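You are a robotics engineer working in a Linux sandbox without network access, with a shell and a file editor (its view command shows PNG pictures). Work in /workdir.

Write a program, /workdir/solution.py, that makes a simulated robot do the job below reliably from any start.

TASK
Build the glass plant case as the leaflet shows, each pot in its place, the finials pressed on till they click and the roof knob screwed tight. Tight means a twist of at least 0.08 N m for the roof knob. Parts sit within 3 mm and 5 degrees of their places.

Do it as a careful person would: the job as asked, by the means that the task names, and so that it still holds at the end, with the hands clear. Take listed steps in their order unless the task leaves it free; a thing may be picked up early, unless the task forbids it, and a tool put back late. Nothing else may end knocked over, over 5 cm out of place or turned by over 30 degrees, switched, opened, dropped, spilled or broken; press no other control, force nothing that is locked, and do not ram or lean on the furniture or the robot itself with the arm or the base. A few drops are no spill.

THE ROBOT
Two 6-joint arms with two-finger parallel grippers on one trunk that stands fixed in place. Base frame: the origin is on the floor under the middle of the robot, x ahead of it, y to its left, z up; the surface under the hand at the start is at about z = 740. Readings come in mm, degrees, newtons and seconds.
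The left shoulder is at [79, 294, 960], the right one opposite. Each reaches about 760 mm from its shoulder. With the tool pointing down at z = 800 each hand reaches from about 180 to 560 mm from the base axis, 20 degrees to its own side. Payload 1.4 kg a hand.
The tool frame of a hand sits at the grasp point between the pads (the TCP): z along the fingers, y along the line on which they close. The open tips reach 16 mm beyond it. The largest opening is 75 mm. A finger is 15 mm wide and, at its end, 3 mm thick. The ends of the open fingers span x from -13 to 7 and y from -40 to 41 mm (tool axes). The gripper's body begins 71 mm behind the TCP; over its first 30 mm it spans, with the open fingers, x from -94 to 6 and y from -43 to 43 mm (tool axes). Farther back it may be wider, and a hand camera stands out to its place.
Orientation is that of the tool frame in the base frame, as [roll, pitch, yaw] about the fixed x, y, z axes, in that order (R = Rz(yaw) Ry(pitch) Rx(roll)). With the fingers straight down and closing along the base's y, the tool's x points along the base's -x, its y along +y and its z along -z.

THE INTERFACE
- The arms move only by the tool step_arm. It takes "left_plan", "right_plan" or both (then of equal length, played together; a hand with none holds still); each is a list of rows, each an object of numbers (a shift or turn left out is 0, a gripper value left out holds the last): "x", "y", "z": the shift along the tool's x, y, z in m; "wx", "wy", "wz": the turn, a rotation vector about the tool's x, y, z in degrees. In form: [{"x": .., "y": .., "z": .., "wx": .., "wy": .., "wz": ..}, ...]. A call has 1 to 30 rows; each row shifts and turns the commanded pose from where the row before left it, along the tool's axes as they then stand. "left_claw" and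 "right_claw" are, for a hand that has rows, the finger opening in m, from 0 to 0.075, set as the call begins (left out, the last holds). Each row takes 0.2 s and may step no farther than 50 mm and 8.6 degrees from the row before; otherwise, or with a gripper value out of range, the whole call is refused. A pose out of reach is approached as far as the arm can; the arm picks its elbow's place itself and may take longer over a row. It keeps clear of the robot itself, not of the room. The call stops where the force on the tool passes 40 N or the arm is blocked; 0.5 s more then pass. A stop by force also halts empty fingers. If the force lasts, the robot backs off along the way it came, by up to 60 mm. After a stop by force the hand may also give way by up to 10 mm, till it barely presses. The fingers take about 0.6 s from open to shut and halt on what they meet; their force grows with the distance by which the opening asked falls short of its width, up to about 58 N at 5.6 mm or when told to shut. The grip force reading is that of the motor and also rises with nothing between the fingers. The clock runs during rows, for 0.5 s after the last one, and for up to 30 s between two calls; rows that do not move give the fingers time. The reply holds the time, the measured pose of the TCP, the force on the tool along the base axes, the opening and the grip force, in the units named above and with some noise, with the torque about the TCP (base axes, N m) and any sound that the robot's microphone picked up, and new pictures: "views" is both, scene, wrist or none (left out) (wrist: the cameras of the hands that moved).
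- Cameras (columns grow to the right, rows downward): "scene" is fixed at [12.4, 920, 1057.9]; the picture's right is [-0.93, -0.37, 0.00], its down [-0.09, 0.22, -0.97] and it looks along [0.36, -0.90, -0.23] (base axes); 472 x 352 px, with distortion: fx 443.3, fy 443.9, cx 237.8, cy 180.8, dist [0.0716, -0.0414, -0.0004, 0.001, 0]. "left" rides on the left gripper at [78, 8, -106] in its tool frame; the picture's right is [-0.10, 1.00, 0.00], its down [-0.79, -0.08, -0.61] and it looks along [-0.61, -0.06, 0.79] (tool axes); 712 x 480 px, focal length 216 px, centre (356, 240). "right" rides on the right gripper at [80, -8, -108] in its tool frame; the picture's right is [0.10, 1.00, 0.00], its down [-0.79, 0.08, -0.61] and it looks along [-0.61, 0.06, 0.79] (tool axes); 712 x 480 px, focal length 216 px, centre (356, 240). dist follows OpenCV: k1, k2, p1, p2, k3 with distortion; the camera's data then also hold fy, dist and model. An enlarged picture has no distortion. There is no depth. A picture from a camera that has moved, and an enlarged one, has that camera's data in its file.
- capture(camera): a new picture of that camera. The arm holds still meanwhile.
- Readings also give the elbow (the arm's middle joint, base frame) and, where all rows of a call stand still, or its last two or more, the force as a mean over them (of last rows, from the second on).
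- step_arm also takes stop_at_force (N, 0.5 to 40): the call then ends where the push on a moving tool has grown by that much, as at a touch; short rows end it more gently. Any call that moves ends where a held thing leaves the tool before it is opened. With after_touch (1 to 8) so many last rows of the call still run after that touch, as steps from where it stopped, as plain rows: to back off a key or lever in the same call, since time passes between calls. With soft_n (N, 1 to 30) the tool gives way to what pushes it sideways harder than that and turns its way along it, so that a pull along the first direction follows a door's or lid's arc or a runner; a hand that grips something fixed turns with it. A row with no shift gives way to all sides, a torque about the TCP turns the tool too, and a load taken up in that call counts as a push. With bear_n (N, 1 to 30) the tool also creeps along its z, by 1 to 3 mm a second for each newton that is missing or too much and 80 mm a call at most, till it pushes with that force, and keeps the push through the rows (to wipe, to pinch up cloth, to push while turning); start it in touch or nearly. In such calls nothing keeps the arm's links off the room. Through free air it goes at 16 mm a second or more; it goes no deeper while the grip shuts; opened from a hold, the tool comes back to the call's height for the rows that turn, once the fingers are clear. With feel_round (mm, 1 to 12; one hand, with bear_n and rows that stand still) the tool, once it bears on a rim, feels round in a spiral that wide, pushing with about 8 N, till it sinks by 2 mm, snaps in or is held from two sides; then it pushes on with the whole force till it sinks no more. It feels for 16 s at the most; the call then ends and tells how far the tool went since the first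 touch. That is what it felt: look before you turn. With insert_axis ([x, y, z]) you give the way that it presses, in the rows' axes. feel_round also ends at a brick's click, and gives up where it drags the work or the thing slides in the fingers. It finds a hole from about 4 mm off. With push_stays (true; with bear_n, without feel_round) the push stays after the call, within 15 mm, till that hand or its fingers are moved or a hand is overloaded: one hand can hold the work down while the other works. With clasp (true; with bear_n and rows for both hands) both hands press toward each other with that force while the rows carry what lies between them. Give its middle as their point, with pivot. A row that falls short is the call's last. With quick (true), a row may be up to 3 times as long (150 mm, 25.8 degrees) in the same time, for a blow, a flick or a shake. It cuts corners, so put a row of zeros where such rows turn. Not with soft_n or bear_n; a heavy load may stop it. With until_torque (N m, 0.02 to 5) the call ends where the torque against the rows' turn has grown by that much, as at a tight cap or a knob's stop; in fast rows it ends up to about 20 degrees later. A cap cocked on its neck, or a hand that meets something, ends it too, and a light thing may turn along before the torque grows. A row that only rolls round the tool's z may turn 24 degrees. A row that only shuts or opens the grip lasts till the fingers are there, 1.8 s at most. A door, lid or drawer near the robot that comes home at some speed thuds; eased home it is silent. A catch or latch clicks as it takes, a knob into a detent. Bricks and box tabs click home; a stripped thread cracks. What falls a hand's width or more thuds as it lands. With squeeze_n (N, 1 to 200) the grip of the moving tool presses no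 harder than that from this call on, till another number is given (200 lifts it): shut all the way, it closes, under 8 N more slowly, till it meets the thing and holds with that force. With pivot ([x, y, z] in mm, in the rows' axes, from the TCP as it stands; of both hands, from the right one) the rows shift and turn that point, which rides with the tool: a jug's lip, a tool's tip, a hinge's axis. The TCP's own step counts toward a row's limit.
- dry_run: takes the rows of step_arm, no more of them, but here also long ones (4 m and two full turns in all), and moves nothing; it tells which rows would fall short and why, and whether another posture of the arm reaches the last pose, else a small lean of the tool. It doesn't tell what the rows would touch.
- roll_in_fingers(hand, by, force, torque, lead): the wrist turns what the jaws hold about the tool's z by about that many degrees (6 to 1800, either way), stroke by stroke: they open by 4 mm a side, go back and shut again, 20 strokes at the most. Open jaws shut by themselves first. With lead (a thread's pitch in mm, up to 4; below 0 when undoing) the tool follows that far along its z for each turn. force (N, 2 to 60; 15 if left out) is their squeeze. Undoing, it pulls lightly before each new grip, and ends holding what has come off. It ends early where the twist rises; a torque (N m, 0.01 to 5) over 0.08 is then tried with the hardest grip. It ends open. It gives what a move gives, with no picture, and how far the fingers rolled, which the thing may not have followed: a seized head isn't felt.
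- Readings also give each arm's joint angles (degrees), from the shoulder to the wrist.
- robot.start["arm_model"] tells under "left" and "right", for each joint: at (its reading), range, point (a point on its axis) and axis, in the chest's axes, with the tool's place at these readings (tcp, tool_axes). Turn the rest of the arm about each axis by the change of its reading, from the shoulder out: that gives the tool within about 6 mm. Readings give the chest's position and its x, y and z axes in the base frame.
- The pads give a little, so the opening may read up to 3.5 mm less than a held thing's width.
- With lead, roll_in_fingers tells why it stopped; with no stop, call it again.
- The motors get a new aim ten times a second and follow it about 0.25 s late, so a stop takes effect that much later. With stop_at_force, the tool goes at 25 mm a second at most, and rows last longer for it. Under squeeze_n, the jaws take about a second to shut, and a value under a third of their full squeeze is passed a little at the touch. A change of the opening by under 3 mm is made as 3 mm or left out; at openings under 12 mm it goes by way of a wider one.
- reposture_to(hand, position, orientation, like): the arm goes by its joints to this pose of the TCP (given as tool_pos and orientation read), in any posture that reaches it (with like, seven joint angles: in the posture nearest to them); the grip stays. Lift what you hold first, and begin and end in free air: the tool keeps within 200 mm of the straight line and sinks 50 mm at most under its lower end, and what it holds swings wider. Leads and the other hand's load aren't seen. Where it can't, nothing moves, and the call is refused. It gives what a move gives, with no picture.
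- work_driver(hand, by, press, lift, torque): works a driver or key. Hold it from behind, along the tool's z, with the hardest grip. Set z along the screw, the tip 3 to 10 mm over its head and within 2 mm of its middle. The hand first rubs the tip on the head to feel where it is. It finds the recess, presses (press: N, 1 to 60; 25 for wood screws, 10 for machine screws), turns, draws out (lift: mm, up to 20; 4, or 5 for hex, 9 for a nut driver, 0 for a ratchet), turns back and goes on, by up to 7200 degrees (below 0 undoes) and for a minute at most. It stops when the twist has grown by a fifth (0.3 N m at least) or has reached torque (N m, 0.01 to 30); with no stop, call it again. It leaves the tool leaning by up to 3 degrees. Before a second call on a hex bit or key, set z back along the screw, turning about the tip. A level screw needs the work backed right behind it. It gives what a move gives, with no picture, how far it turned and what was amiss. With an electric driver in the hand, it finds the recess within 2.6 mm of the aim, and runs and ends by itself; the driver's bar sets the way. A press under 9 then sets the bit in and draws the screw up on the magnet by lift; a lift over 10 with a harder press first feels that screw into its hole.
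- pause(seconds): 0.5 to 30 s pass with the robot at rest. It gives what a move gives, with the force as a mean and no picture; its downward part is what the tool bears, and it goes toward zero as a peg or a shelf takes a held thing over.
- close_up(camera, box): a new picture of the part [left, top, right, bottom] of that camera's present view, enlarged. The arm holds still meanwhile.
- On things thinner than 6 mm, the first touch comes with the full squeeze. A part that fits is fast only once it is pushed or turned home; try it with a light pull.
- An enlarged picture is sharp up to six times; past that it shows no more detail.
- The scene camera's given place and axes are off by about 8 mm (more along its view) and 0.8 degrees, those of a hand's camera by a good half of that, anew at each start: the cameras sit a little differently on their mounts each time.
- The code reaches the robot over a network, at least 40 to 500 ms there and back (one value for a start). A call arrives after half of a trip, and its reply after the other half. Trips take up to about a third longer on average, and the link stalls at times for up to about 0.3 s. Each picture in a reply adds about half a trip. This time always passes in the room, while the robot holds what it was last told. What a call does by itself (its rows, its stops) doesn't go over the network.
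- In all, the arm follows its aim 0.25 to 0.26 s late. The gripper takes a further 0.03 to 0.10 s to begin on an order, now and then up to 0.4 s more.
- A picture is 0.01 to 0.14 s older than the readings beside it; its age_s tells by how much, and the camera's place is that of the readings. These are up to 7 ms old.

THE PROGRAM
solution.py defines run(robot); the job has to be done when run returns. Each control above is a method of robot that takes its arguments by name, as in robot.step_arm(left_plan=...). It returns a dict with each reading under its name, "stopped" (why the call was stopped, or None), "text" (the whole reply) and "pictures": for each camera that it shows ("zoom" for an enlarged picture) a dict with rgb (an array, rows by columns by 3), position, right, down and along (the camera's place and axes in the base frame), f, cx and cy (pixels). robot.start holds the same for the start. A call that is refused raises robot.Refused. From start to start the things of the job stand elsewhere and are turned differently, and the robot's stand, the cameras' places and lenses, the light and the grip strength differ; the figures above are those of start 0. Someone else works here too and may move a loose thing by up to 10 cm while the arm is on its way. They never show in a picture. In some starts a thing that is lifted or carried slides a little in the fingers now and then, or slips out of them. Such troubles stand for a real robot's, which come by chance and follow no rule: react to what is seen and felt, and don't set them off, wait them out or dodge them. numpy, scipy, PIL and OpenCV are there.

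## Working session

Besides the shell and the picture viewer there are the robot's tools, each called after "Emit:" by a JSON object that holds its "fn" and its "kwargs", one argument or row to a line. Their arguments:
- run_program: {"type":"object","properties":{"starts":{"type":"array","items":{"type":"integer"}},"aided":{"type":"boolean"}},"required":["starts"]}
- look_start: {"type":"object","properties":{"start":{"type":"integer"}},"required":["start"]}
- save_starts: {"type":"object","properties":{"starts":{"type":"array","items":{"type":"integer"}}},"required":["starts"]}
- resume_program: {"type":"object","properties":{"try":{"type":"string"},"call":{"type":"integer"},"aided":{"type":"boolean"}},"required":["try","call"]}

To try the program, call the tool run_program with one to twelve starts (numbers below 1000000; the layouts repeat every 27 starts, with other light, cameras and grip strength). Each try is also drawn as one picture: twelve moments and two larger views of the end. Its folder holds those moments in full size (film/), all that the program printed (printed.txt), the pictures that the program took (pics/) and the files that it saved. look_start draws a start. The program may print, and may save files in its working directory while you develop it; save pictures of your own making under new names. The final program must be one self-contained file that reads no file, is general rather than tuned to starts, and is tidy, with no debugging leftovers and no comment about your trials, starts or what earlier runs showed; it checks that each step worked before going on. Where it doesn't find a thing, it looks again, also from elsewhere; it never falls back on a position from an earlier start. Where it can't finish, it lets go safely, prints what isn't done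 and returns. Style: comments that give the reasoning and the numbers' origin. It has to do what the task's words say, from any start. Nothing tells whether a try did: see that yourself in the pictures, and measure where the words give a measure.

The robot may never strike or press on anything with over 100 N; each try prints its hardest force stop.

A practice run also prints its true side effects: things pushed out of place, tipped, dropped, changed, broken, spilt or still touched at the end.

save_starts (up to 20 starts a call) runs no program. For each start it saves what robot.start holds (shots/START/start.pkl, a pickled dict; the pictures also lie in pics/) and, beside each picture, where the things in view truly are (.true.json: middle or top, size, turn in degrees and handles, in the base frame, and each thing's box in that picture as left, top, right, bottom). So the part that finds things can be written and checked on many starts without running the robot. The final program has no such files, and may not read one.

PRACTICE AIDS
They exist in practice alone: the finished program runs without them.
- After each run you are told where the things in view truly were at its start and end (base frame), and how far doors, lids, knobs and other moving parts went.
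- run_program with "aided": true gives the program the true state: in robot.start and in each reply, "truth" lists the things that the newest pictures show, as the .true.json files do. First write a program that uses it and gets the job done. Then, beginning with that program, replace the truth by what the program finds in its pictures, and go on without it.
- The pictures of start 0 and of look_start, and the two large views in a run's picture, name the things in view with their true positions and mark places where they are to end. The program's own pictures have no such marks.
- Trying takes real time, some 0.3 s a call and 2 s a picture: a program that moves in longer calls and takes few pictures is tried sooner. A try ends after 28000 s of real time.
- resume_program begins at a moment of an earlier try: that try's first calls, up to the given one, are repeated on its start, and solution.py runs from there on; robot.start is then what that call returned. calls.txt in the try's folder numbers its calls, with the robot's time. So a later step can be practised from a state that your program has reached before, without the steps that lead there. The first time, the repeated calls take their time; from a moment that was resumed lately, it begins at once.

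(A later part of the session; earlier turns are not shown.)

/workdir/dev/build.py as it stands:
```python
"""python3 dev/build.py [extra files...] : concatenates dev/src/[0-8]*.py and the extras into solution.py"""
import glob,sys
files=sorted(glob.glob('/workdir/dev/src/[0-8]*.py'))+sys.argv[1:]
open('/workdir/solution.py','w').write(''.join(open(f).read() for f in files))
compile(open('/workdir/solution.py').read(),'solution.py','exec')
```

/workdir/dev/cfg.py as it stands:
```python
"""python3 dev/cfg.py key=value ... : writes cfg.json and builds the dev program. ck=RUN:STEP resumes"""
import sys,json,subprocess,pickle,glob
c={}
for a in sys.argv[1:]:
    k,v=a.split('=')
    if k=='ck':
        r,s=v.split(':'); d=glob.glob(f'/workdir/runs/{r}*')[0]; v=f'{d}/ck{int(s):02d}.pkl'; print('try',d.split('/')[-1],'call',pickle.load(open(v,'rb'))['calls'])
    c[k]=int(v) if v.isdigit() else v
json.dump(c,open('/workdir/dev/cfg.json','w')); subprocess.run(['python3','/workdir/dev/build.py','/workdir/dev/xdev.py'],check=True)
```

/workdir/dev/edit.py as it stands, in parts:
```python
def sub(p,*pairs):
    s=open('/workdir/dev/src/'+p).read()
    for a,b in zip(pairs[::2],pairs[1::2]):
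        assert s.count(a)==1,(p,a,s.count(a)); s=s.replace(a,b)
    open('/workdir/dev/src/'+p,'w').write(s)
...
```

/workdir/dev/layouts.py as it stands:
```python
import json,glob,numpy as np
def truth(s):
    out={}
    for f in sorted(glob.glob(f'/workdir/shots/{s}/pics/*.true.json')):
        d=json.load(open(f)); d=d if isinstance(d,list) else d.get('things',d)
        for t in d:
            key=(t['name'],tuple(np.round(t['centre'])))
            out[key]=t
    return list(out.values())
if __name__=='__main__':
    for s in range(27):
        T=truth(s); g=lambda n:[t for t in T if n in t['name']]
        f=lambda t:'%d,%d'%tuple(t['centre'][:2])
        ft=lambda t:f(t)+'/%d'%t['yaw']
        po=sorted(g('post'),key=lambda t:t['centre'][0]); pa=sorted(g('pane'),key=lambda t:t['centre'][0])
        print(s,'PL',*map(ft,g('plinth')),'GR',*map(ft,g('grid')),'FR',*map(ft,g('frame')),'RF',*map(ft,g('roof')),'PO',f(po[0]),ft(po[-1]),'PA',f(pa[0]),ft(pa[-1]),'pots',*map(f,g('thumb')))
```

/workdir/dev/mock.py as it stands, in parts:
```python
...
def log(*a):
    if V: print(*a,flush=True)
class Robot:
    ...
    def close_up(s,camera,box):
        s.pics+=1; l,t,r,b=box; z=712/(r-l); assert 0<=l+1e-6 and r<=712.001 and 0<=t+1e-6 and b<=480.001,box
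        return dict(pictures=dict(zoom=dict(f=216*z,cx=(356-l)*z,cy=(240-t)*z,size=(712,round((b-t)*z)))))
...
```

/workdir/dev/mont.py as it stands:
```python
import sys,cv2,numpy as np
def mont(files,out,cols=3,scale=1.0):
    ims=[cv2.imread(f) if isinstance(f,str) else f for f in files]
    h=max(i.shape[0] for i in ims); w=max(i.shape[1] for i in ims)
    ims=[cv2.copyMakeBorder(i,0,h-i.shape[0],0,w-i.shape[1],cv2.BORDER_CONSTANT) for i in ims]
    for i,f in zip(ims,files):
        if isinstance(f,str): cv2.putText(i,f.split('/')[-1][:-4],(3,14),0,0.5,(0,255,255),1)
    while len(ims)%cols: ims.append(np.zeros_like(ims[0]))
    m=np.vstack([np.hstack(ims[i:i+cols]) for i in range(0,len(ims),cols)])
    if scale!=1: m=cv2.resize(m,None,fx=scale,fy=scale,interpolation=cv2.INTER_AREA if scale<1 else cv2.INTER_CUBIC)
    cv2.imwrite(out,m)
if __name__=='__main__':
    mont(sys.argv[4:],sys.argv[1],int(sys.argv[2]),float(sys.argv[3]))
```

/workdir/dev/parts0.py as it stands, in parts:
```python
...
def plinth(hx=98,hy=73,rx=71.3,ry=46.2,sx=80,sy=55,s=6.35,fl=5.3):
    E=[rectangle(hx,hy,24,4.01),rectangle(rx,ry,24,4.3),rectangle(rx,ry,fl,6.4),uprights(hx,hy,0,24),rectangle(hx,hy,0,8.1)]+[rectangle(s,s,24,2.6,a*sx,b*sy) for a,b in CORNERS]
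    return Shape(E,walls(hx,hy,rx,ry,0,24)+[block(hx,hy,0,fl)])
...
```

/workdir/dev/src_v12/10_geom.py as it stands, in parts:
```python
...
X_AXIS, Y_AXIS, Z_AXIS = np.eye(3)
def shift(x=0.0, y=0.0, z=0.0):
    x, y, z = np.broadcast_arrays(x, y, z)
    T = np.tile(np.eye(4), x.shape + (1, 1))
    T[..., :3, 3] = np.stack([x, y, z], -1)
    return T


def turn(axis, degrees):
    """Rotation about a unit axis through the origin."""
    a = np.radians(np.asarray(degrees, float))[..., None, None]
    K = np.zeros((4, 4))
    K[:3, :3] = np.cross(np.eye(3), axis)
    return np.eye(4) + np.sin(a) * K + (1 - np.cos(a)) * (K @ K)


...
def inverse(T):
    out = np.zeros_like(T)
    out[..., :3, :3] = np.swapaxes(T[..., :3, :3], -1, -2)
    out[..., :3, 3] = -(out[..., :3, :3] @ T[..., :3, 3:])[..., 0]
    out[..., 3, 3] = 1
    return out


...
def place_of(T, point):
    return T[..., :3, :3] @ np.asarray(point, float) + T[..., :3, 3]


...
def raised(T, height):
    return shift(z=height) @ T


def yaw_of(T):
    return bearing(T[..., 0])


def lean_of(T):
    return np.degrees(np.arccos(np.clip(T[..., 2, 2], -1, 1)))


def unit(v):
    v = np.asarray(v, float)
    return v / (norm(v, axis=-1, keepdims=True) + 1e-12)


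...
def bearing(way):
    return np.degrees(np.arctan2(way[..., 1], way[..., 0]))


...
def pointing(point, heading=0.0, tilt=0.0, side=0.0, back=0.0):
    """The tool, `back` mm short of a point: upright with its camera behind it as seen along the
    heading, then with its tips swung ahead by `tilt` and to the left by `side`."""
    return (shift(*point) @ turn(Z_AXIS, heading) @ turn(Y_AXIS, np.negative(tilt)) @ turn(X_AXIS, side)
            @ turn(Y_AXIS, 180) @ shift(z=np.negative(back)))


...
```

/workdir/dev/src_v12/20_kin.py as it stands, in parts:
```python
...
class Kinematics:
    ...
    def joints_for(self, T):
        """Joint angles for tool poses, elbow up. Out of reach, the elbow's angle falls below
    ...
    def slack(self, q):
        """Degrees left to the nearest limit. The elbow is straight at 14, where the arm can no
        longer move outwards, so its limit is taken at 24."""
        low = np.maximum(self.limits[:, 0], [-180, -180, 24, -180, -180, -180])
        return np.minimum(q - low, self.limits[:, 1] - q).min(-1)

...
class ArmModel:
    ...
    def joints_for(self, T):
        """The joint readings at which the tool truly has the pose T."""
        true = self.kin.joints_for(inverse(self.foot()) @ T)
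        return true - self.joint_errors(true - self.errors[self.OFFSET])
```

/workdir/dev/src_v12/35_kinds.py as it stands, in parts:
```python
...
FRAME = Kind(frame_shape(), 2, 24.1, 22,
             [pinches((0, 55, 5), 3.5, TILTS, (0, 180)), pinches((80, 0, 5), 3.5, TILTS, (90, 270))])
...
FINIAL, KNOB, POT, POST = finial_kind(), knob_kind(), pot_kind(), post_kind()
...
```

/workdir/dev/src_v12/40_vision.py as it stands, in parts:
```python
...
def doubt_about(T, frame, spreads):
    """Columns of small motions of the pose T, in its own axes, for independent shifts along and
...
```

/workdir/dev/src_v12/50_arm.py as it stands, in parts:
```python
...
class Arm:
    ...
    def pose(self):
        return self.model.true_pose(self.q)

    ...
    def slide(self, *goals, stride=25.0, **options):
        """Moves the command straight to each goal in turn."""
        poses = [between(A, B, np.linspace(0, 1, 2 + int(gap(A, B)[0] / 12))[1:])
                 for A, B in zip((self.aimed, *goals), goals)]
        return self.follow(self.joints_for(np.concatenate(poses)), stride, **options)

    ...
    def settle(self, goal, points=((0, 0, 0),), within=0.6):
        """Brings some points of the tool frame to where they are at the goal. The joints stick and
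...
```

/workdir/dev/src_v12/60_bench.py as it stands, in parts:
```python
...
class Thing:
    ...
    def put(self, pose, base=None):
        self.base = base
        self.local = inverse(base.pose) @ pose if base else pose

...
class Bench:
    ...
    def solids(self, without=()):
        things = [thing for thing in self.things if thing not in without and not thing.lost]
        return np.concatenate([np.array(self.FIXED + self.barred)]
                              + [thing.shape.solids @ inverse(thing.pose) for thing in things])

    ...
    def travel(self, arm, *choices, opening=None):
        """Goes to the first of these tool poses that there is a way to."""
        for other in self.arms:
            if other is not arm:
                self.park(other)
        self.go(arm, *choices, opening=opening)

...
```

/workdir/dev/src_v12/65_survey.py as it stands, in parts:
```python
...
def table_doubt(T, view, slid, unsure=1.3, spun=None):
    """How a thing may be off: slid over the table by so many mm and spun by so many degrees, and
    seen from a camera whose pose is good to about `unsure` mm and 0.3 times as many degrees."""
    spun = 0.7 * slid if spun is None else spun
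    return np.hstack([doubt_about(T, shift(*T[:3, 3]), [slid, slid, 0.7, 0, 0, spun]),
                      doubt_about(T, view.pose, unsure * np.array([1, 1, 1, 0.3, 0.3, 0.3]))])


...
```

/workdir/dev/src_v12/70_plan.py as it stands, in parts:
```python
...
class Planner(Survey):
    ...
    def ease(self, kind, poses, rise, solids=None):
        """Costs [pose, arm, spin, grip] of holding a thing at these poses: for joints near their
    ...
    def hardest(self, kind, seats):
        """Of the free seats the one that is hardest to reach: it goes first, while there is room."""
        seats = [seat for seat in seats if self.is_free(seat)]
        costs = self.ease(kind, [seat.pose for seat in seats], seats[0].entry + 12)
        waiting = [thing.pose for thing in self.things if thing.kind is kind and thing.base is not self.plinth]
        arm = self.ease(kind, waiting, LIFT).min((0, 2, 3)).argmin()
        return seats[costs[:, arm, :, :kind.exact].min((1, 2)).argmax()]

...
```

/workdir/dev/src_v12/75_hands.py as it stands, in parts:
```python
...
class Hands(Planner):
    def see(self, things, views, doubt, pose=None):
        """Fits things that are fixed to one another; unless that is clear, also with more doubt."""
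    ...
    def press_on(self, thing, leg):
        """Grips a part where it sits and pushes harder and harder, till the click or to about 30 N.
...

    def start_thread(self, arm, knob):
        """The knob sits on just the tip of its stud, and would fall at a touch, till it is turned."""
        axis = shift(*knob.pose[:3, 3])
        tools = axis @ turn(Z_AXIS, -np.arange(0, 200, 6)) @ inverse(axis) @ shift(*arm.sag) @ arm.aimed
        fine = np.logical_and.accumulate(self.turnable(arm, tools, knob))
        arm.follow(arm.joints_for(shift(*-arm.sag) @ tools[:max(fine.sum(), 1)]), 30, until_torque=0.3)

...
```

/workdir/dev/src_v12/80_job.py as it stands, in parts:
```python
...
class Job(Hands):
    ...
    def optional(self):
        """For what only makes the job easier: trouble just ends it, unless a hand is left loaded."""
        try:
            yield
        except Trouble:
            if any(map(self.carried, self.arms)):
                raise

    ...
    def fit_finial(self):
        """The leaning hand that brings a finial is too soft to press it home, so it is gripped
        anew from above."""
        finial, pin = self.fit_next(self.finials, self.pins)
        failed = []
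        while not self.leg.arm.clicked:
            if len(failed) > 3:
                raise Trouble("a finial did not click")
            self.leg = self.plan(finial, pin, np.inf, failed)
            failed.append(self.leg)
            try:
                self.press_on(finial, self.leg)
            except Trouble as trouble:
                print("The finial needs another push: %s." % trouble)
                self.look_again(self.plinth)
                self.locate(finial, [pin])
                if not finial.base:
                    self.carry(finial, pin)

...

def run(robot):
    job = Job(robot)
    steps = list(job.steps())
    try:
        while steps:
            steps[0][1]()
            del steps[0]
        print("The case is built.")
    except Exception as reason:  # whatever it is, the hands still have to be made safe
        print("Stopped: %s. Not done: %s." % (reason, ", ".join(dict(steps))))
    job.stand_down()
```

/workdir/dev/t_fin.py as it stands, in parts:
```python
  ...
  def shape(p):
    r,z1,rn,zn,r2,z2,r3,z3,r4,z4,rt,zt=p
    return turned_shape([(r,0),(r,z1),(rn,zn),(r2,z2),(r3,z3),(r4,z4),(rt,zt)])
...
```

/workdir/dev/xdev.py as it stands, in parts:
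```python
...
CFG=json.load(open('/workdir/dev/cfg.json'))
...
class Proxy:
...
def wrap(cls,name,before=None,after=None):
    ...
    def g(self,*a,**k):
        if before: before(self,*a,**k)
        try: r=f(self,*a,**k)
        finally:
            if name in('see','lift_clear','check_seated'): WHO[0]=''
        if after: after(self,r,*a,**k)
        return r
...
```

View /tmp/m.png

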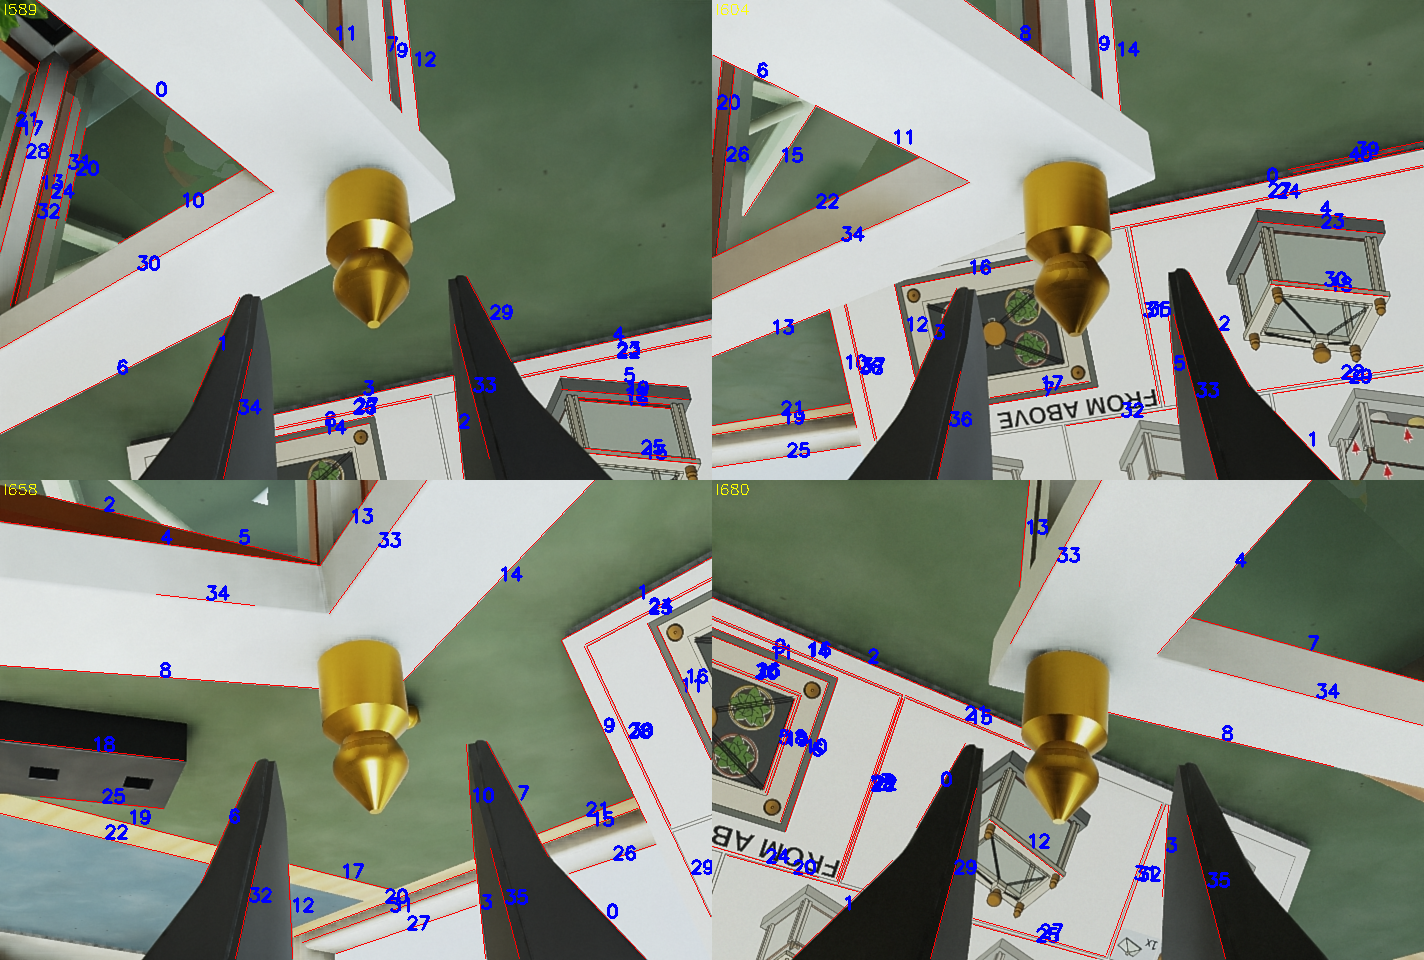

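```bash
cd /workdir; cat runs/0[4-6]*/printed.txt | grep "another" | sed 's/\(orange\|blue\|yellow\|white\) pot/pot/g; s/\(left\|right\) hand/hand/' | sort | uniq -c | sort -rn | head -30; echo; grep -l "lost its load" runs/*/printed.txt runs/*/trace.txt | wc -l; for f in runs/*/trace.txt; do grep -B400 "lost its load" $f | awk -v f=$f '/ leg /{n=$4" "$5} /DROP/{d=1} /lost its load/{print f, n, d?"(induced)":""; d=0}'; done | awk '{print $2,$3,$4}' | sed 's/ left//; s/ right//' | sort | uniq -c
```

```text
      5 The finial needs another try: the frame is not where it was expected.
      2 The knob needs another try: the fingers could not get round the knob.
      2 The finial needs another try: the hand lost its load.
      1 The post needs another try: the fingers could not get round the post.
      1 The pane needs another try: the pane is not where it was expected.
      1 The finial needs another try: the fingers could not get round the finial.

17
      5 finial 
      1 finial (induced)
      1 frame 
      1 frame (induced)
      1 grid (induced)
      2 knob 
      1 knob (induced)
      1 orange pot (induced)
      2 pane (induced)
      1 post 
      5 post (induced)
      1 roof (induced)
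      1 white pot 
```

```bash
cd /workdir; cat dev/src/60_bench.py
```

```text
# ---------------------------------------------------------------------------------------------
# What stands on the table, and how the arms get about without touching it
# ---------------------------------------------------------------------------------------------

NOWHERE = shift(z=-2000)  # where a thing is kept while its place is not known


def footprint(points):
    """The same points, brought down to just above the table."""
    return points * [1, 1, 0] + [0, 0, TABLE + 5]


class Thing:
    """A part or a holder. Its pose is kept relative to `base`: a holder, the plinth or an arm."""

    def __init__(self, name, kind, local=NOWHERE, base=None):
        self.name, self.kind, self.shape = name, kind, kind.shape
        self.local, self.base = local, base

    @property
    def pose(self):
        return self.base.pose @ self.local if self.base else self.local

    @property
    def middle(self):
        return place_of(self.pose, self.shape.middle)

    @property
    def lost(self):
        return self.pose[2, 3] < 0

    def put(self, pose, base=None):
        self.base = base
        self.local = inverse(base.pose) @ pose if base else pose

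    def stance(self, pose):
        return min(self.kind.stances, key=lambda stance: abs(lean_of(stance) - lean_of(pose)))

    def lay(self, seen):
        """Notes that it lies on the table, in the stance nearest to how it was seen."""
        stance = self.stance(seen)
        yaw = bearing(seen[:, 2]) if lean_of(stance) > 45 else yaw_of(seen)
        foot = place_of(seen, self.shape.middle) - place_of(turn(Z_AXIS, yaw) @ stance, self.shape.middle)
        self.put(flat_pose(foot[0], foot[1], TABLE, yaw) @ stance)


class Bench:
    # The table (set low, since fingertips must come close to it), the arms' platform with their
    # feet and its mast, and a ceiling below what the mast carries.
    FIXED = [box(0, 2000, -2000, 2000, 0, TABLE - 3), box(-300, 176, -420, 420, 780, 850),
             block(55, 55, 850, 1010, 68, 300), block(55, 55, 850, 1010, 68, -300),
             block(50, 50, 850, 2000, -50), block(2000, 2000, 1400, 2000)]
    PACE = np.array([7, 7, 6, 4, 4, 2.5])  # about how many mm the hand moves per degree of a joint

    def __init__(self, robot):
        self.arms = [Arm(robot, "left"), Arm(robot, "right")]
        self.barred = []  # further room that is kept out of
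        self.mat = None  # its corners
        self.span = None  # the least and the greatest y at which a hand may come down
        self.things = []
        self.plinth = self.add("plinth", PLINTH)
        self.rack, self.stand = self.add("pane rack", RACK), self.add("post stand", STAND)
        self.easel, self.frame = self.add("leaflet", EASEL), self.add("frame", FRAME)
        self.roof, self.grid = self.add("roof", ROOF), self.add("grid", GRID)
        self.knob = self.add("knob", KNOB)
        self.pots = [self.add("pot", POT) for _ in range(4)]
        self.finials = [self.add("finial", FINIAL) for _ in range(4)]
        self.posts = [self.add("post", POST, shift(x, 0, 5), self.stand) for x in (-69, -23, 23, 69)]
        self.panes = [self.add("pane", SHORT_PANE if y < 0 else LONG_PANE, shift(0, y, 5), self.rack)
                      for y in SLOTS]

    def add(self, *details):
        self.things.append(Thing(*details))
        return self.things[-1]

    def carried(self, arm):
        return next((thing for thing in self.things if thing.base is arm), None)

    def load(self, arm):
        """Points in the tool frame that outline what the hand holds."""
        held = self.carried(arm)
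        return apply(held.local, held.shape.hull) if held else None

    def family(self, thing):
        return [thing] + [other for other in self.things if other.base is thing]

    def solids(self, without=()):
        things = [thing for thing in self.things if thing not in without and not thing.lost]
        return np.concatenate([np.array(self.FIXED + self.barred)]
                              + [thing.shape.solids @ inverse(thing.pose) for thing in things])

    def blockers(self, without=()):
        """The solids that may hide one thing behind another."""
        things = [thing for thing in self.things if thing not in without and not thing.lost]
        return np.concatenate([self.FIXED[1:]] + [thing.shape.opaque @ inverse(thing.pose) for thing in things])

    def on_mat(self, points):
        """How far points lie inside the mat's outline."""
        corners = self.mat
        inwards = unit((np.roll(corners, -1, 0) - corners) @ [[0, 1], [-1, 0]])
        return (points[..., :2] @ inwards.T - (corners * inwards).sum(1)).min(-1)

    def hazard(self, points):
        """How likely a small round part is to be lost for good if it falls from these points: into
        the case, or off the mat or out of reach, since it may bounce as far as it has fallen."""
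        beside = depth_outside([PLINTH.shape.bounds @ inverse(self.plinth.pose)], footprint(points))
        inside = np.minimum(self.on_mat(points), 720 - points[..., 0])
        bounce = 10 + 0.6 * np.abs(points[..., 2] - TABLE)
        return np.exp(-np.maximum(beside, 0) / 20) + 0.6 * np.exp(-np.maximum(inside, 0) / bounce)

    def clearance(self, arm, q, width, solids, load=None):
        """For each posture, the least room between these solids and the hand, the forearm and a
        load (points in the tool frame), or between the hand and its own upper arm."""
        q = np.reshape(q, (-1, 6))
        if len(q) > 60:
            return np.concatenate([self.clearance(arm, some, width, solids, load)
                                   for some in np.array_split(q, 2)])
        spheres = hand_spheres(round(width), tuple(arm.model.given_mount[:3, 3]))
        if load is not None:
            spheres = np.vstack([spheres, np.c_[load, np.zeros(len(load))]])
        centres = apply(arm.model.true_pose(q), spheres[:, :3])
        links, points = arm.kin.links(q + arm.model.joint_errors(q)), arm.kin.points
        shoulder, elbow, fourth = (place_of(links[j], points[j])[:, None] for j in (1, 2, 3))
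        motor = place_of(links[3], points[4] - (46, 0, 0))[:, None]  # that of joint 5 stands out
        forearm = np.hstack([motor, fourth + np.linspace(0, 0.7, 4)[:, None] * (elbow - fourth)])
        along = np.clip(((centres - shoulder) * unit(elbow - shoulder)).sum(-1, keepdims=True), 0, 264)
        own = norm(centres - shoulder - along * unit(elbow - shoulder), axis=-1) - 36
        solids = np.concatenate([solids, [block(70, 70, 850, 1300, 75, -315 * arm.side)]])  # the parked arm
        room = np.minimum(depth_outside(solids, centres), own) - spheres[:, 3]
        return np.minimum(room.min(1), depth_outside(solids, forearm).min(1) - 44)

    @staticmethod
    def stopovers(arm, ends):
        """Postures that a way between two others is likely to need."""
        back = np.array([0, -1, 0, 1, 0, 0])  # this raises the wrist at any reach and keeps its pitch
        sides = []
        for q in ends:
            tool = arm.model.true_pose(q)
            near = arm.joints_for(np.concatenate([raised(tool, [40, 90, 150]), tool @ shift(z=[-50, -100])]))
            sides.append(np.vstack([q + np.outer(range(4, 45, 5), back), near, near + 10 * back, near + 20 * back]))
        # Turning the hand while it is drawn in or stretched out gets it round things that it can't
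        # pass over.
        rng = np.random.default_rng(0)
        first, last = (rng.choice(side, 130) for side in sides)
        middles = first + rng.uniform(0, 1, first.shape) * (last - first)
        middles += rng.uniform(-1, 1, first.shape) * [10, 8, 25, 25, 15, 15]
        return np.clip(np.vstack([*sides, middles]), *(arm.kin.limits + [3, -3]).T)

    @staticmethod
    def low_stopovers(arm, ends):
        """Postures for carrying a part low over the mat and for raising it only beside its goal."""
        rng = np.random.default_rng(0)
        part = np.clip(rng.uniform(-0.2, 1.5, (500, 1)), 0, 1)
        tools = arm.model.true_pose(ends[0] + part * (ends[1] - ends[0]))
        tools[:, :2, 3] += rng.normal(0, 70, (500, 2))
        top = max(arm.model.true_pose(ends)[:, 2, 3].max(), TABLE + 80)
        tools[:, 2, 3] = np.clip(rng.uniform(TABLE + 20, top + 15, 500), TABLE + 45, top)
        q = arm.joints_for(tools)
        return q[arm.kin.slack(q) > 3]

    def route(self, arm, goal, width):
        """Postures that lead to the goal with room to spare, or None. It is the shortest way in a
        net of stopovers, whose links are only checked when they are about to be used. A small
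        round part is carried where a fall would do least harm."""
        held = self.carried(arm)
        solids, load = self.solids([held]), self.load(arm)
        ends = np.array([arm.q, goal])
        room = self.clearance(arm, ends, width, solids, load)
        if room[1] < -2 or arm.kin.slack(goal) < -1:
            return None

        def apart(a, b):
            return norm((a[:, None] - b) * self.PACE, axis=-1)

        def spare(q, ample=14):
            # A moving arm cuts corners by a centimetre, so the room must grow away from the ends.
            wanted = np.minimum((room + 0.06 * apart(q, ends)).min(1), ample) - 1
            return self.clearance(arm, q, width, solids, load) - wanted

        @functools.cache
        def tightest(a, b, ample):
            q = np.linspace(nodes[a], nodes[b], 3 + int(lengths[a, b] / 20))
            left = spare(q, ample)
            return left.min(), q[left.argmin()]

        rolls = held and held.kind.brass
        nodes = np.vstack([self.stopovers(arm, ends), self.low_stopovers(arm, ends) if rolls else ends[:0]])
        nodes = np.vstack([ends, nodes[(arm.kin.slack(nodes) > -5) & (spare(nodes) > -2)]])
        lengths = efforts = apart(nodes, nodes)
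        if rolls:
            spots = arm.model.true_pose(nodes)[:, :3, 3]
            efforts = lengths * (1 + 2 * sum(self.hazard(spots + part * (spots[:, None] - spots))
                                             for part in np.linspace(0, 1, 6)))
        for ample, allowance in [(25, 0)] * bool(held) + [(14, 0), (14, 5)]:  # a load may slide down
            costs = efforts + 25
            for _ in range(400):
                before = dijkstra(costs, indices=1, return_predecessors=True)[1]
                way = [0]
                while way[-1] not in (1, -9999):
                    way.append(before[way[-1]])
                if way[-1] != 1:
                    break
                blocked = [link for link in zip(way, way[1:]) if tightest(*link, ample)[0] < -allowance]
                if not blocked:
                    return nodes[way[1:]]
                for a, b in blocked:
                    costs[a, b] = costs[b, a] = np.inf
                    # Other links that pass near the same tight place are put off.
                    off = apart(nodes, tightest(a, b, ample)[1])
                    costs += 0.05 * efforts.mean() * np.exp((lengths - off - off.T) / 10)
        return None

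    def go(self, arm, *choices, opening=None):
        for _ in range(3):  # a move that grazes a joint's limit ends there, and is taken up again
            if gap(arm.pose, arm.aimed)[0] > 6:
                arm.resync()
            ways = (self.route(arm, arm.joints_for(tool), opening or arm.width) for tool in choices[:6])
            way = next((way for way in ways if way is not None), None)
            if way is None:
                break
            arm.parked = False
            if arm.follow(way, 36 if self.carried(arm) else 46, opening=opening):
                raise Trouble("the %s arm was stopped: %s" % (arm.hand, arm.reply["stopped"]))
            if gap(arm.kin.forward(way[-1]), arm.aim)[0] < 15:
                return
        raise Trouble("no free way for the %s arm" % arm.hand)

    def park(self, arm):
        """Out to its own side, where the other arm never comes."""
        if not arm.parked:
            self.go(arm, pointing((225, 510 * arm.side, 1010), 50 * arm.side))
            arm.parked = True

    def travel(self, arm, *choices, opening=None):
        """Goes to the first of these tool poses that there is a way to."""
        for other in self.arms:
            if other is not arm:
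                self.park(other)
        self.go(arm, *choices, opening=opening)

    def viewpoints(self, arm, point, distance, without=()):
        """Tool poses that the arm can take with a point about this far off in the clear part of
        its camera's view, the camera's places, and a cost for each."""
        turned, tilt, side, back = combinations(range(-90, 91, 30), range(-15, 61, 15), (-25, 0, 25),
                                                np.array([1, 1.35, 1.8, 2.4]) * (distance - 120))
        # The point is put 20 degrees off the fingers' line, where they hide least.
        tools = (pointing(point, bearing(point[:2] - arm.kin.base), tilt, side) @ turn(Z_AXIS, -turned)
                 @ shift(0.36 * (back + 108) - 80, 0, -back))
        q = arm.joints_for(tools)
        keep = np.flatnonzero(arm.kin.slack(q) > 4)
        keep = keep[self.clearance(arm, q[keep], arm.width, self.solids([self.carried(arm)]), self.load(arm)) > 16]
        eyes = place_of(tools[keep], arm.model.given_mount[:3, 3])
        slant = np.degrees(np.arccos(unit(eyes - point)[:, 2]))
        blockers = self.blockers([*without, self.carried(arm)])
        blocked = sum(hidden(blockers, point + (9 * a, 9 * b, 0), eyes, 2) for a, b in CORNERS)
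        return tools[keep], eyes, norm(eyes - point, axis=1) / distance + (slant / 60) ** 2 + 0.5 * blocked
```

```bash
cd /workdir; grep -n -A14 "def table_doubt" dev/src/*.py; grep -n -A8 "def raised\|def lean_of" dev/src/10_geom.py; cat dev/edit.py; grep -n -A22 "def look_at" dev/src/65_survey.py
```

```text
dev/src/65_survey.py:7:def table_doubt(T, view, slid, unsure=1.3, spun=None):
dev/src/65_survey.py-8-    """How a thing may be off: slid over the table by so many mm and spun by so many degrees, and
dev/src/65_survey.py-9-    seen from a camera whose pose is good to about `unsure` mm and 0.3 times as many degrees."""
dev/src/65_survey.py-10-    spun = 0.7 * slid if spun is None else spun
dev/src/65_survey.py-11-    return np.hstack([doubt_about(T, shift(*T[:3, 3]), [slid, slid, 0.7, 0, 0, spun]),
dev/src/65_survey.py-12-                      doubt_about(T, view.pose, unsure * np.array([1, 1, 1, 0.3, 0.3, 0.3]))])
dev/src/65_survey.py-13-
dev/src/65_survey.py-14-
dev/src/65_survey.py-15-def as_one(things):
dev/src/65_survey.py-16-    return Group([(thing.shape, inverse(things[0].pose) @ thing.pose) for thing in things])
dev/src/65_survey.py-17-
dev/src/65_survey.py-18-
dev/src/65_survey.py-19-class Survey(Bench):
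dev/src/65_survey.py-20-    # Tool places (x, y, heading, tilt) from which the left hand sees its half of the table.
dev/src/65_survey.py-21-    SWEEP = ((300, 95, -25, 0), (370, 100, -20, 30), (300, 330, 0, 0), (400, 310, 0, 30),
69:def raised(T, height):
70-    return shift(z=height) @ T
71-
72-
73-def yaw_of(T):
74-    return bearing(T[..., 0])
75-
76-
77:def lean_of(T):
78-    return np.degrees(np.arccos(np.clip(T[..., 2, 2], -1, 1)))
79-
80-
81-def unit(v):
82-    v = np.asarray(v, float)
83-    return v / (norm(v, axis=-1, keepdims=True) + 1e-12)
84-
85-
def sub(p,*pairs):
    s=open('/workdir/dev/src/'+p).read()
    for a,b in zip(pairs[::2],pairs[1::2]):
        assert s.count(a)==1,(p,a,s.count(a)); s=s.replace(a,b)
    open('/workdir/dev/src/'+p,'w').write(s)
def between_marks(p,a,b,new):
    s=open('/workdir/dev/src/'+p).read(); i=s.index(a); j=s.index(b,i) if b else len(s)
    open('/workdir/dev/src/'+p,'w').write(s[:i]+new+s[j:])
96:    def look_at(self, point, radius, without=(), arms=None, like=None):
97-        """A picture of a point from a good place, not far from the posture `like` if one is given,
98-        and not from where it has looked in vain."""
99-        options = []
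100-        for arm in arms or self.arms:
101-            tools, eyes, cost = self.viewpoints(arm, point, max(240, 150 + radius), without)
102-            way = norm((arm.joints_for(tools) - (arm.q if like is None else like)) * self.PACE, axis=1)
103-            cost += way / 700 + 0.2 * arm.parked + sum(np.exp(-norm(eyes - eye, axis=1) / 90) for eye in self.eyes)
104-            if len(cost):
105-                options.append((cost.min(), arm.side, arm, tools[np.argsort(cost)]))
106-        if not options:
107-            raise Trouble("there is no place to look from")
108-        _, _, arm, tools = min(options)
109-        self.travel(arm, *tools)
110-        return arm.view(point, radius)
111-
112-    def judge(self, thing, guess, views, spun):
113-        """Fits a thing in the two views that should show most of it. Gives a merit (true ones
114-        reach 0.6 to 0.95), the pose and the colour within its outline."""
115-        family = self.family(thing) if thing is self.stand else [thing]  # the stand is dark, its posts white
116-        shape, blockers = as_one(family), self.blockers(family)
117-        views = [view.behind(blockers) for view in views if view.shows(apply(guess, thing.shape.hull)).any()]
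118-        views.sort(key=lambda view: -len(visible_edges(thing.shape, guess, view))
```

```bash
cd /workdir/dev; cat > /tmp/e.py <<'E'
from edit import *
sub('75_hands.py','''    def start_thread(self, arm, knob):''','''    def level_frame(self, arm, pin):
        """A push at one corner of the frame can lever the rest of it up, where it jams on the pins.
        If it is seen to lean, the shut fingers push its highest bar down."""
        frame = self.frame
        flat = frame.pose
        touching = raised(flat, 8.5)  # the grips for this pose end with the fingertips on its top
        tools = touching @ FRAME.spins[:, None] @ FRAME.grips
        for _ in range(3):
            view = arm.view(frame.middle, frame.shape.radius + 25)
            doubt = np.hstack([table_doubt(flat, view, 1.0), doubt_about(flat, pin.pose, [0, 0, 0.5, 2.5, 2.5, 0])])
            seen = self.see([frame], [view], doubt)
            if lean_of(seen) < 3:  # it jams at about 7 degrees
                return
            rises = (seen @ inverse(flat) @ tools - tools)[..., 2, 3]
            costs = self.ease(FRAME, touching, 40, self.solids([frame]))[0] - rises / 5
            index, spin, grip = np.unravel_index(costs.argmin(), costs.shape)
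            arm, tool = self.arms[index], tools[spin, grip]
            try:
                frame.put(seen, self.plinth)
                self.travel(arm, raised(tool, 40), opening=0)
            finally:
                frame.put(flat, self.plinth)
            arm.slide(raised(tool, -2), stop_at_force=20)
            arm.slide(raised(tool, 40))

    def start_thread(self, arm, knob):''')
sub('80_job.py','''                self.press_on(finial, self.leg)
            except''','''                self.press_on(finial, self.leg)
                with self.optional():
                    self.level_frame(self.leg.arm, pin)
            except''')
E
PYTHONPATH=. python3 /tmp/e.py
python3 - <<'E'
s=open('/workdir/dev/xdev.py').read()
s=s.replace('''def run(robot):
    st=''','''def _lever(s,things,seats):
    """induce a jammed frame before the first finial"""
    if not CFG.get('lever') or things is not s.finials or any(f.base is s.plinth for f in things): return
    if norm(s.plinth.pose[:2,3]-(427,55))<22 and abs((yaw_of(s.plinth.pose)+90)%180-90-18)<8: return log('  no lever: like 156')
    pin=s.hardest(FINIAL,s.pins); out=np.sign(pin.local[:2,3]); p=place_of(pin.pose,(*(11*out),0))
    d=bearing(p[:2]-pin.pose[:2,3])
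    best=None
    for arm in s.arms:
        for tilt in (0,15,30):
            for hd in (d+90,d-90):
                t=pointing(p,bearing(p[:2]-arm.kin.base),tilt,0); 
                for roll in range(-90,91,15):
                    T=t@turn(Z_AXIS,roll)@shift(z=-15.5)
                    c=abs(T[:2,0]@unit(p[:2]-pin.pose[:2,3]))+tilt/100
                    if arm.kin.slack(arm.joints_for(np.array([T,raised(T,25)]))).min()>4 and (best is None or c<best[0]): best=(c,arm,T)
    if best is None: return log('  no lever pose')
    _,arm,T=best; s.travel(arm,raised(T,25),opening=0); arm.settle(raised(T,25))
    v=arm.view(p,60); g=s.see([s.frame],[v],table_doubt(s.frame.pose,v,1.0))@inverse(s.frame.pose); T=g@T
    arm.slide(raised(T,4)); arm.settle(raised(T,4)); arm.slide(raised(arm.aimed,-14),stride=6); log('  LEVER F',arm.force,'lag',arm.lag)
    arm.slide(raised(T,25)); s.robot_zoom()
def _zoom(s): s.arms[0].robot.close_up(camera='scene',box=[130.,80.,380.,260.])
Job.robot_zoom=_zoom
wrap(Job,'fit_next',before=_lever)
wrap(Job,'level_frame',before=lambda s,*a:log('  level frame'),after=lambda s,r,*a:log('  level done'))
wrap(Job,'see',after=lambda s,r,things,*a,**k:things[0] is s.frame and len(things)==1 and s.frame.base is s.plinth and log('  FRAME LEAN %.1f'%lean_of(r)))
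def run(robot):
    st=''',1)
open('/workdir/dev/xdev.py','w').write(s)
E
grep -n -A12 "^def pointing" src/*.py; cat allmock.sh; sed -n 1,25p mock.py
```

```text
src/10_geom.py:104:def pointing(point, heading=0.0, tilt=0.0, side=0.0, back=0.0):
src/10_geom.py-105-    """The tool, `back` mm short of a point: upright with its camera behind it as seen along the
src/10_geom.py-106-    heading, then with its tips swung ahead by `tilt` and to the left by `side`."""
src/10_geom.py-107-    return (shift(*point) @ turn(Z_AXIS, heading) @ turn(Y_AXIS, np.negative(tilt)) @ turn(X_AXIS, side)
src/10_geom.py-108-            @ turn(Y_AXIS, 180) @ shift(z=np.negative(back)))
src/10_geom.py-109-
src/10_geom.py-110-
src/10_geom.py-111-# A convex solid is a list of planes (nx, ny, nz, d) with n . p + d < 0 inside. All solids have
src/10_geom.py-112-# the same number of planes, padded by repeats, so that many can be tested at once.
src/10_geom.py-113-PLANES = 10
src/10_geom.py-114-
src/10_geom.py-115-
src/10_geom.py-116-def solid(planes):
#!/bin/bash
# allmock.sh [options]: all 27 layouts on both CPUs
cd /workdir/dev
python3 mock.py "$@" $(seq 0 2 26) > /tmp/ma.txt 2>&1 &
python3 mock.py "$@" $(seq 1 2 25) > /tmp/mb.txt 2>&1; wait; cat /tmp/ma.txt /tmp/mb.txt
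"""planner dry run: ideal robot, perfect sight.  python3 mock.py [v] [bad=0.05] starts..."""
from lib import *
import lib,traceback; lib.print=lambda *a:None
from layouts import truth
V='v' in sys.argv; OPT=dict(a.split('=') for a in sys.argv[1:] if '=' in a); BAD=float(OPT.get('bad',0)); SEED=int(OPT.get('seed',0))
rng=np.random.default_rng(SEED); NOTES=[]; JOB=[None]; STEP=['']
def note(*a):
    s=' '.join(map(str,a))
    if 'no hand can' not in s and 'made up' not in s and 'lost its' not in s and 'look_for' not in s: NOTES.append(STEP[0]+':'+s)
    if V: print('   ##',s,flush=True)
def log(*a):
    if V: print(*a,flush=True)
class Robot:
    class Refused(Exception): pass
    def __init__(s,start):
        s.start=start; s.r={k:v for k,v in start.items() if k!='pictures'}; s.cmd={}; s.clock=0; s.pics=0; s.calls=0; s.rolled=0
        for h in('left','right'):
            T=shift(*start[h+'_tool_pos']); T[:3,:3]=Rotation.from_euler('xyz',start[h+'_orientation'],degrees=True).as_matrix(); s.cmd[h]=T
    def step_arm(s,**k):
        job=JOB[0]; h='left' if 'left_plan' in k else 'right'; arm=job.arms[h=='right']; rows=k[h+'_plan']; assert 1<=len(rows)<=30
        poses=[s.cmd[h]]; s.r['text']=''; s.r['stopped']=None
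        for r in rows:
            v=np.array([r[x] for x in('x','y','z','wx','wy','wz')])*([1e3]*3+[1]*3)
            if norm(v[:3])>50 or norm(v[3:])>8.6: raise s.Refused('row %s'%v)
            poses.append(poses[-1]@from_vector(v))
```

```bash
cd /workdir/dev; sed -i 's/(\*(11\*out),0)/(*(10.3*out),0)/' xdev.py; sed -n 25,120p mock.py | cut -c1-220; cat lib.py | head -20
```

```text
            poses.append(poses[-1]@from_vector(v))
        s.cmd[h]=poses[-1]; s.clock+=.2*len(rows)+.8; s.calls+=1
        q=arm.kin.joints_for(np.array(poses)); T=arm.model.true_pose(q[-1]); tcp=T[:3,3]
        near=min((t for t in job.things if not t.lost and len(t.kind.grips)),key=lambda t:depth_outside(t.shape.solids@inverse(t.pose),apply(T,[(0,0,8),(0,0,12)])).min())
        if h+'_claw' in k:
            w=1000*k[h+'_claw']; s.clock+=.4
            if w<1 and depth_outside(near.shape.solids@inverse(near.pose),apply(T,[(0,0,8),(0,0,12)])).min()<3: w=near.kind.width-.5
            s.r[h+'_width']=w
        held=job.carried(arm)
        if held and held.name.split()[-1] in OPT.get('drop','') and held not in job.dropped and rng.random()<.3: job.dropped.append(held); job.fell.append(held); s.r[h+'_width']=0.; log('  SLIP')
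        if held and BAD and rng.random()<BAD/4: s.r[h+'_width']=0.; log('  SLIP')
        if 'until_torque' in k: s.rolled+=gap(poses[0],poses[-1])[1]
        s.r[h+'_ft_torque']=[0,0,.5*(s.rolled>2100)]
        if arm.kin.slack(q).min()<-9: note('joint limit',h,round(arm.kin.slack(q).min()))
        fam=job.family(job.dragged)+[near] if job.dragging else []
        room=job.clearance(arm,q,s.r[h+'_width'],job.solids([held]+(fam if job.dragging else [near]))).min()
        if room<-4: note('room',h,round(room),culprit(job,arm,q,s.r[h+'_width'],[held]+(fam if job.dragging else [near]))[1],tcp.round())
        s.r[h+'_tool_pos']=list(s.cmd[h][:3,3]); s.r[h+'_orientation']=list(Rotation.from_matrix(s.cmd[h][:3,:3]).as_euler('xyz',degrees=True))
        return dict(s.r)
    def close_up(s,camera,box):
        s.pics+=1; l,t,r,b=box; z=712/(r-l); assert 0<=l+1e-6 and r<=712.001 and 0<=t+1e-6 and b<=480.001,box
        return dict(pictures=dict(zoom=dict(f=216*z,cx=(356-l)*z,cy=(240-t)*z,size=(712,round((b-t)*z)))))
class GeoView(View):
    def __init__(s,p,pose,blockers=()):
        s.f=p['f']; s.centre=np.array([p['cx'],p['cy']])-.5; s.size=np.array(p['size']); s.pose,s.eye=pose,pose[:3,3]; s.blockers=np.reshape(blockers,(-1,PLANES,4))
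lib.View=GeoView
def fit(shape,guess,doubt,views,rough=True):
    n=sum(len(visible_edges(shape,guess,v)) for v in views)
    return Fit(guess,.9,int(.8*n))
lib.fit_pose=fit; lib.outline_colours=lambda *a:np.array([BRASS]); lib.brassiness=lambda *a:1.
class NoSearch:
    def __init__(s,*a): pass
lib.Search=NoSearch
_tr=Trouble.__init__
def _t(s,*a): note('TROUBLE',*a); _tr(s,*a)
Trouble.__init__=_t
class Mock(Job):
    dragging=False; legs=0
    def survey(s): pass
    def route(s,*a): s.lastgo=a; return super().route(*a)
    def judge(s,t,guess,views,spun):
        if s.moved.get(t) is not None: guess=s.moved[t]; s.moved[t]=None; return .9,guess,None
        m,T,c=super().judge(t,guess,views,spun)
        return m,(T if not BAD or t.base else shift(*rng.normal(0,1.2,2))@T),c
    def guesses(s,*a): return [(0.,NOWHERE,None)]
    def see(s,things,*a,**k):
        if rng.random()<BAD: raise Trouble('(made up) not seen')
        t=things[0].base if things[0].base in(s.stand,s.rack) else things[0]
        if not t.base and t is not s.plinth and rng.random()<BAD and t not in s.moved:
            for _ in range(30):
                a=rng.uniform(0,6.3); d=rng.uniform(30,100); c=shift(*t.middle); T=shift(d*np.cos(a),d*np.sin(a))@c@turn(Z_AXIS,rng.uniform(-15,15))@inverse(c)@t.pose
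                m=place_of(T,t.shape.middle); far=lambda m:min(norm(m[:2]-a.kin.base) for a in s.arms)
                if set(s.in_the_way(Thing('',t.kind,T),T,8))<={t} and apply(T,t.shape.filling)[:,0].min()>s.mat[:,0].min()-15 and far(m)<max(far(t.middle),600) and s.clearance(s.leg.arm if s.leg else s.arms[0],(s.leg.arm
                    s.moved[t]=T; log('  MOVED',t.name,t.middle.round(),m.round()); raise Trouble('(made up) moved')
        return super().see(things,*a,**k)
    def look_for(s,things,near,*a,**k):
        t=things[0]; s.look_at(np.array([*near[:2],750]),130); note('look_for',t.name)
        if t.kind in (LONG_PANE,SHORT_PANE) or not len(t.kind.grips) or t is s.plinth: return False
        for i in range(999):
            t.put(flat_pose(*(near[:2]+rng.normal(0,20+i,2)),740,rng.uniform(0,360))@t.kind.stances[-1 if t.kind is not FINIAL else 0])
            if not s.in_the_way(t,t.pose,3) and s.on_mat(t.middle)>0: break
        log('  FOUND',t.name,t.middle.round(),round(float(bearing(t.pose[:,2])))); return True
    def locate(s,t,seats=()):
        if t in s.fell: s.fell.remove(t); near=t.middle; t.put(NOWHERE); return s.look_for([t],near)
        return super().locate(t,seats)
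    def lower(s,arm,thing,goal,seat):
        arm.slide(raised(goal,seat.entry+4)@inverse(thing.local)); arm.slide(goal@inverse(thing.local)); arm.robot.clock+=4+seat.entry/7; return 0.
    def plan(s,thing,seat,*a,**k):
        s.last=(thing,seat); return super().plan(thing,seat,*a,**k)
    def press_on(s,thing,leg):
        s.grasp(thing,leg); leg.arm.held_width=0; leg.arm.robot.clock+=8; leg.arm.clicked=True; s.let_go(leg.arm,thing)
    def drag(s,thing,handle,leg):
        log(' drag',thing.name,thing.pose[:2,3].round(),'->',leg.seat.pose[:2,3].round(),round(float(yaw_of(leg.seat.pose)))); s.dragging=True; s.drags.append(thing.name[:4])
        s.dragged=thing
        for o in s.in_the_way(thing,leg.seat.pose,2):
            if not(thing is s.frame and o.kind.shape.radius<45): note('drag hits',o.name)
        if BAD: d=gap(thing.pose,leg.seat.pose)[0]; leg.seat=Seat(between(thing.pose,leg.seat.pose,max(1-rng.uniform(0,20 if thing is s.plinth else 13)/d,0))@turn(Z_AXIS,rng.normal(0,2)))
        try: super().drag(thing,handle,leg)
        finally: s.dragging=False
    def take(s,t,l):
        A=t.pose@l.grip; B=l.seat.pose@l.spin@l.grip; s.taken.append(t.name.split()[-1][:3]+'~'*int(t.kind.askew[l.choice[2]]))
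        log(' leg',t.name,l.arm.hand,'from',A[:3,3].round(),'lean %.0f'%(180-lean_of(A)),'to',B[:3,3].round(),'lean %.0f'%(180-lean_of(B)),l.seat.base.name if l.seat.base else 'table')
        super().take(t,l)
    def let_go(s,arm,thing):
        if thing.kind in (FINIAL,POST) and not thing.base and s.leg and thing.kind.askew[s.leg.choice[2]]:
            y=arm.pose[:3,1]; d=unit(np.array([-y[1],y[0],0])); a=thing.pose[:3,2]; d=d*np.sign(d@a); m=thing.middle
            T=flat_pose(0,0,0,bearing(d))@thing.kind.stances[0]; g=s.leg.grip[2,3]*(thing.kind is POST) or 14; thing.lay(shift(*(place_of(thing.pose,(0,0,g))-place_of(T,(0,0,g))))@T)
        super().let_go(arm,thing)
def world(n):
    start=pickle.load(open(f'/workdir/shots/{n}/start.pkl','rb')); job=JOB[0]=Mock(Robot(start)); job.taken=[]; job.drags=[]; job.moved={}; job.fell=[]; job.dropped=[]
    if n==15:
        j=load_ck('018',1); w=dict(mat=j.mat,things=[(t.name,t.local) for t in j.things],errors=[a.model.errors for a in j.arms])
    elif os.path.exists(f'worlds/{n}.pkl'): w=pickle.load(open(f'worlds/{n}.pkl','rb'))
    else: w=None
    r=np.random.default_rng(n+100*SEED)
    if w:
import os,glob
os.environ.setdefault('OMP_NUM_THREADS','1'); os.environ.setdefault('OPENBLAS_NUM_THREADS','1')
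import pickle,sys,time
sys.path.insert(0,'/workdir/dev')
for f in sorted(glob.glob('/workdir/dev/src/[0-8]*.py')): exec(compile(open(f).read(),f,'exec'))
from mont import mont
np.set_printoptions(precision=2,suppress=True,linewidth=200)
def load_ck(run,step,cls=None,robot=None):
    st=pickle.load(open(f'/tmp/fail{step}.pkl' if run=='mock' else glob.glob(f'/workdir/runs/{run}*')[0]+(f'/ck{step:02d}.pkl' if step<40 else f'/tr{step:04d}.pkl'),'rb'))
    class R: start=st['start']
    job=(cls or Job)(robot(st['start']) if robot else R)
    for t,(n,l,b) in zip(job.things,st['things']): t.name,t.local,t.base=n,l,(None if b is None else (job.arms if b[0]=='arm' else job.things)[b[1]])
    for a,v in zip(job.arms,st['arms']): a.model.errors,a.aim,a.q,a.width,a.parked=v
    vars(job).update(st['attrs']); job.st=st; return job
def plan_picture(job,name='/tmp/plan.png',extra=()):
    img=np.full((700,1300,3),255,np.uint8); px=lambda p:np.int32(np.c_[650-p[:,1],830-p[:,0]])
    cv2.polylines(img,[px(job.mat)],True,(0,160,0))
    for t,T,c in [(t,t.pose,(0,0,0)) for t in job.things if not t.lost]+list(extra):
        p=px(apply(T,t.shape.hull)); cv2.polylines(img,[cv2.convexHull(p)],True,c); cv2.putText(img,t.name[:6],tuple(p.mean(0).astype(int)-(20,0)),0,.4,(200,0,0))
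    cv2.imwrite(name,img)
```

```bash
cd /workdir/dev; python3 - <<'E'
s=open('mock.py').read()
s=s.replace('''    def see(s,things,*a,**k):
''','''    def level_frame(s,arm,pin):
        s.tilt=pin if OPT.get('tilt') else None; super().level_frame(arm,pin)
    def see(s,things,*a,**k):
        if getattr(s,'tilt',None) and things==[s.frame]:
            p=s.tilt; s.tilt=None; x,y=np.sign(p.local[:2,3]); log('  TILT')
            return p.pose@turn(Y_AXIS,5.5*x)@turn(X_AXIS,-5*y)@inverse(p.pose)@s.frame.pose
''',1)
open('mock.py','w').write(s)
E
(python3 mock.py tilt=1 21 2 5 12 > /tmp/ma.txt 2>&1 &  python3 mock.py tilt=1 22 23 24 25 > /tmp/mb.txt 2>&1; wait); cut -c1-330 /tmp/ma.txt /tmp/mb.txt
```

```text
21 OK | sim 1225 pics 147 cpu 32 site [420.  60.] -162 rack 0 drags plin pane pane | gri1 pot5 pos4 pan4 fra1 fin7 fin~1 roo1 kno1
2 OK | sim 1177 pics 148 cpu 32 site [441. 203.] 90 rack 0 drags pane pane | fra2 gri1 pot4 kno2 pos5 pan4 fin6 roo1
      12:drag hits plinth ; 15:drag hits plinth
5 OK | sim 1192 pics 148 cpu 42 site [360. 132.] 89 rack 0 drags plin pane pane | fra2 pot5 gri1 pos4 kno2 pan4 fin6 roo1
12 OK | sim 1206 pics 150 cpu 32 site [420.  84.] 109 rack 0 drags plin pane pane | gri1 pot4 kno2 pos4 pan4 fra1 fin7 roo2
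      18:room left -5 knob [ 356. -237.  785.]
22 OK | sim 1098 pics 135 cpu 30 site [378. 136.] -93 rack 0 drags | gri1 pot4 kno2 pos4 pan4 fra1 fin7 roo1
23 OK | sim 1130 pics 137 cpu 28 site [380. -12.] 86 rack 0 drags plin | gri1 pot4 pos4 pan4 fra1 fin7 roo1 kno1
24 OK | sim 1168 pics 142 cpu 35 site [340.  36.] -83 rack 0 drags plin | gri1 pot5 pos4 pan4 fra1 fin8 roo1 kno1
25 OK | sim 1107 pics 136 cpu 27 site [387. 150.] -90 rack 0 drags | gri1 pot4 pos4 pan4 fra1 fin7 roo2 kno1
```

```bash
cd /workdir; python3 dev/cfg.py lever=1
```

```text
(no output)
```

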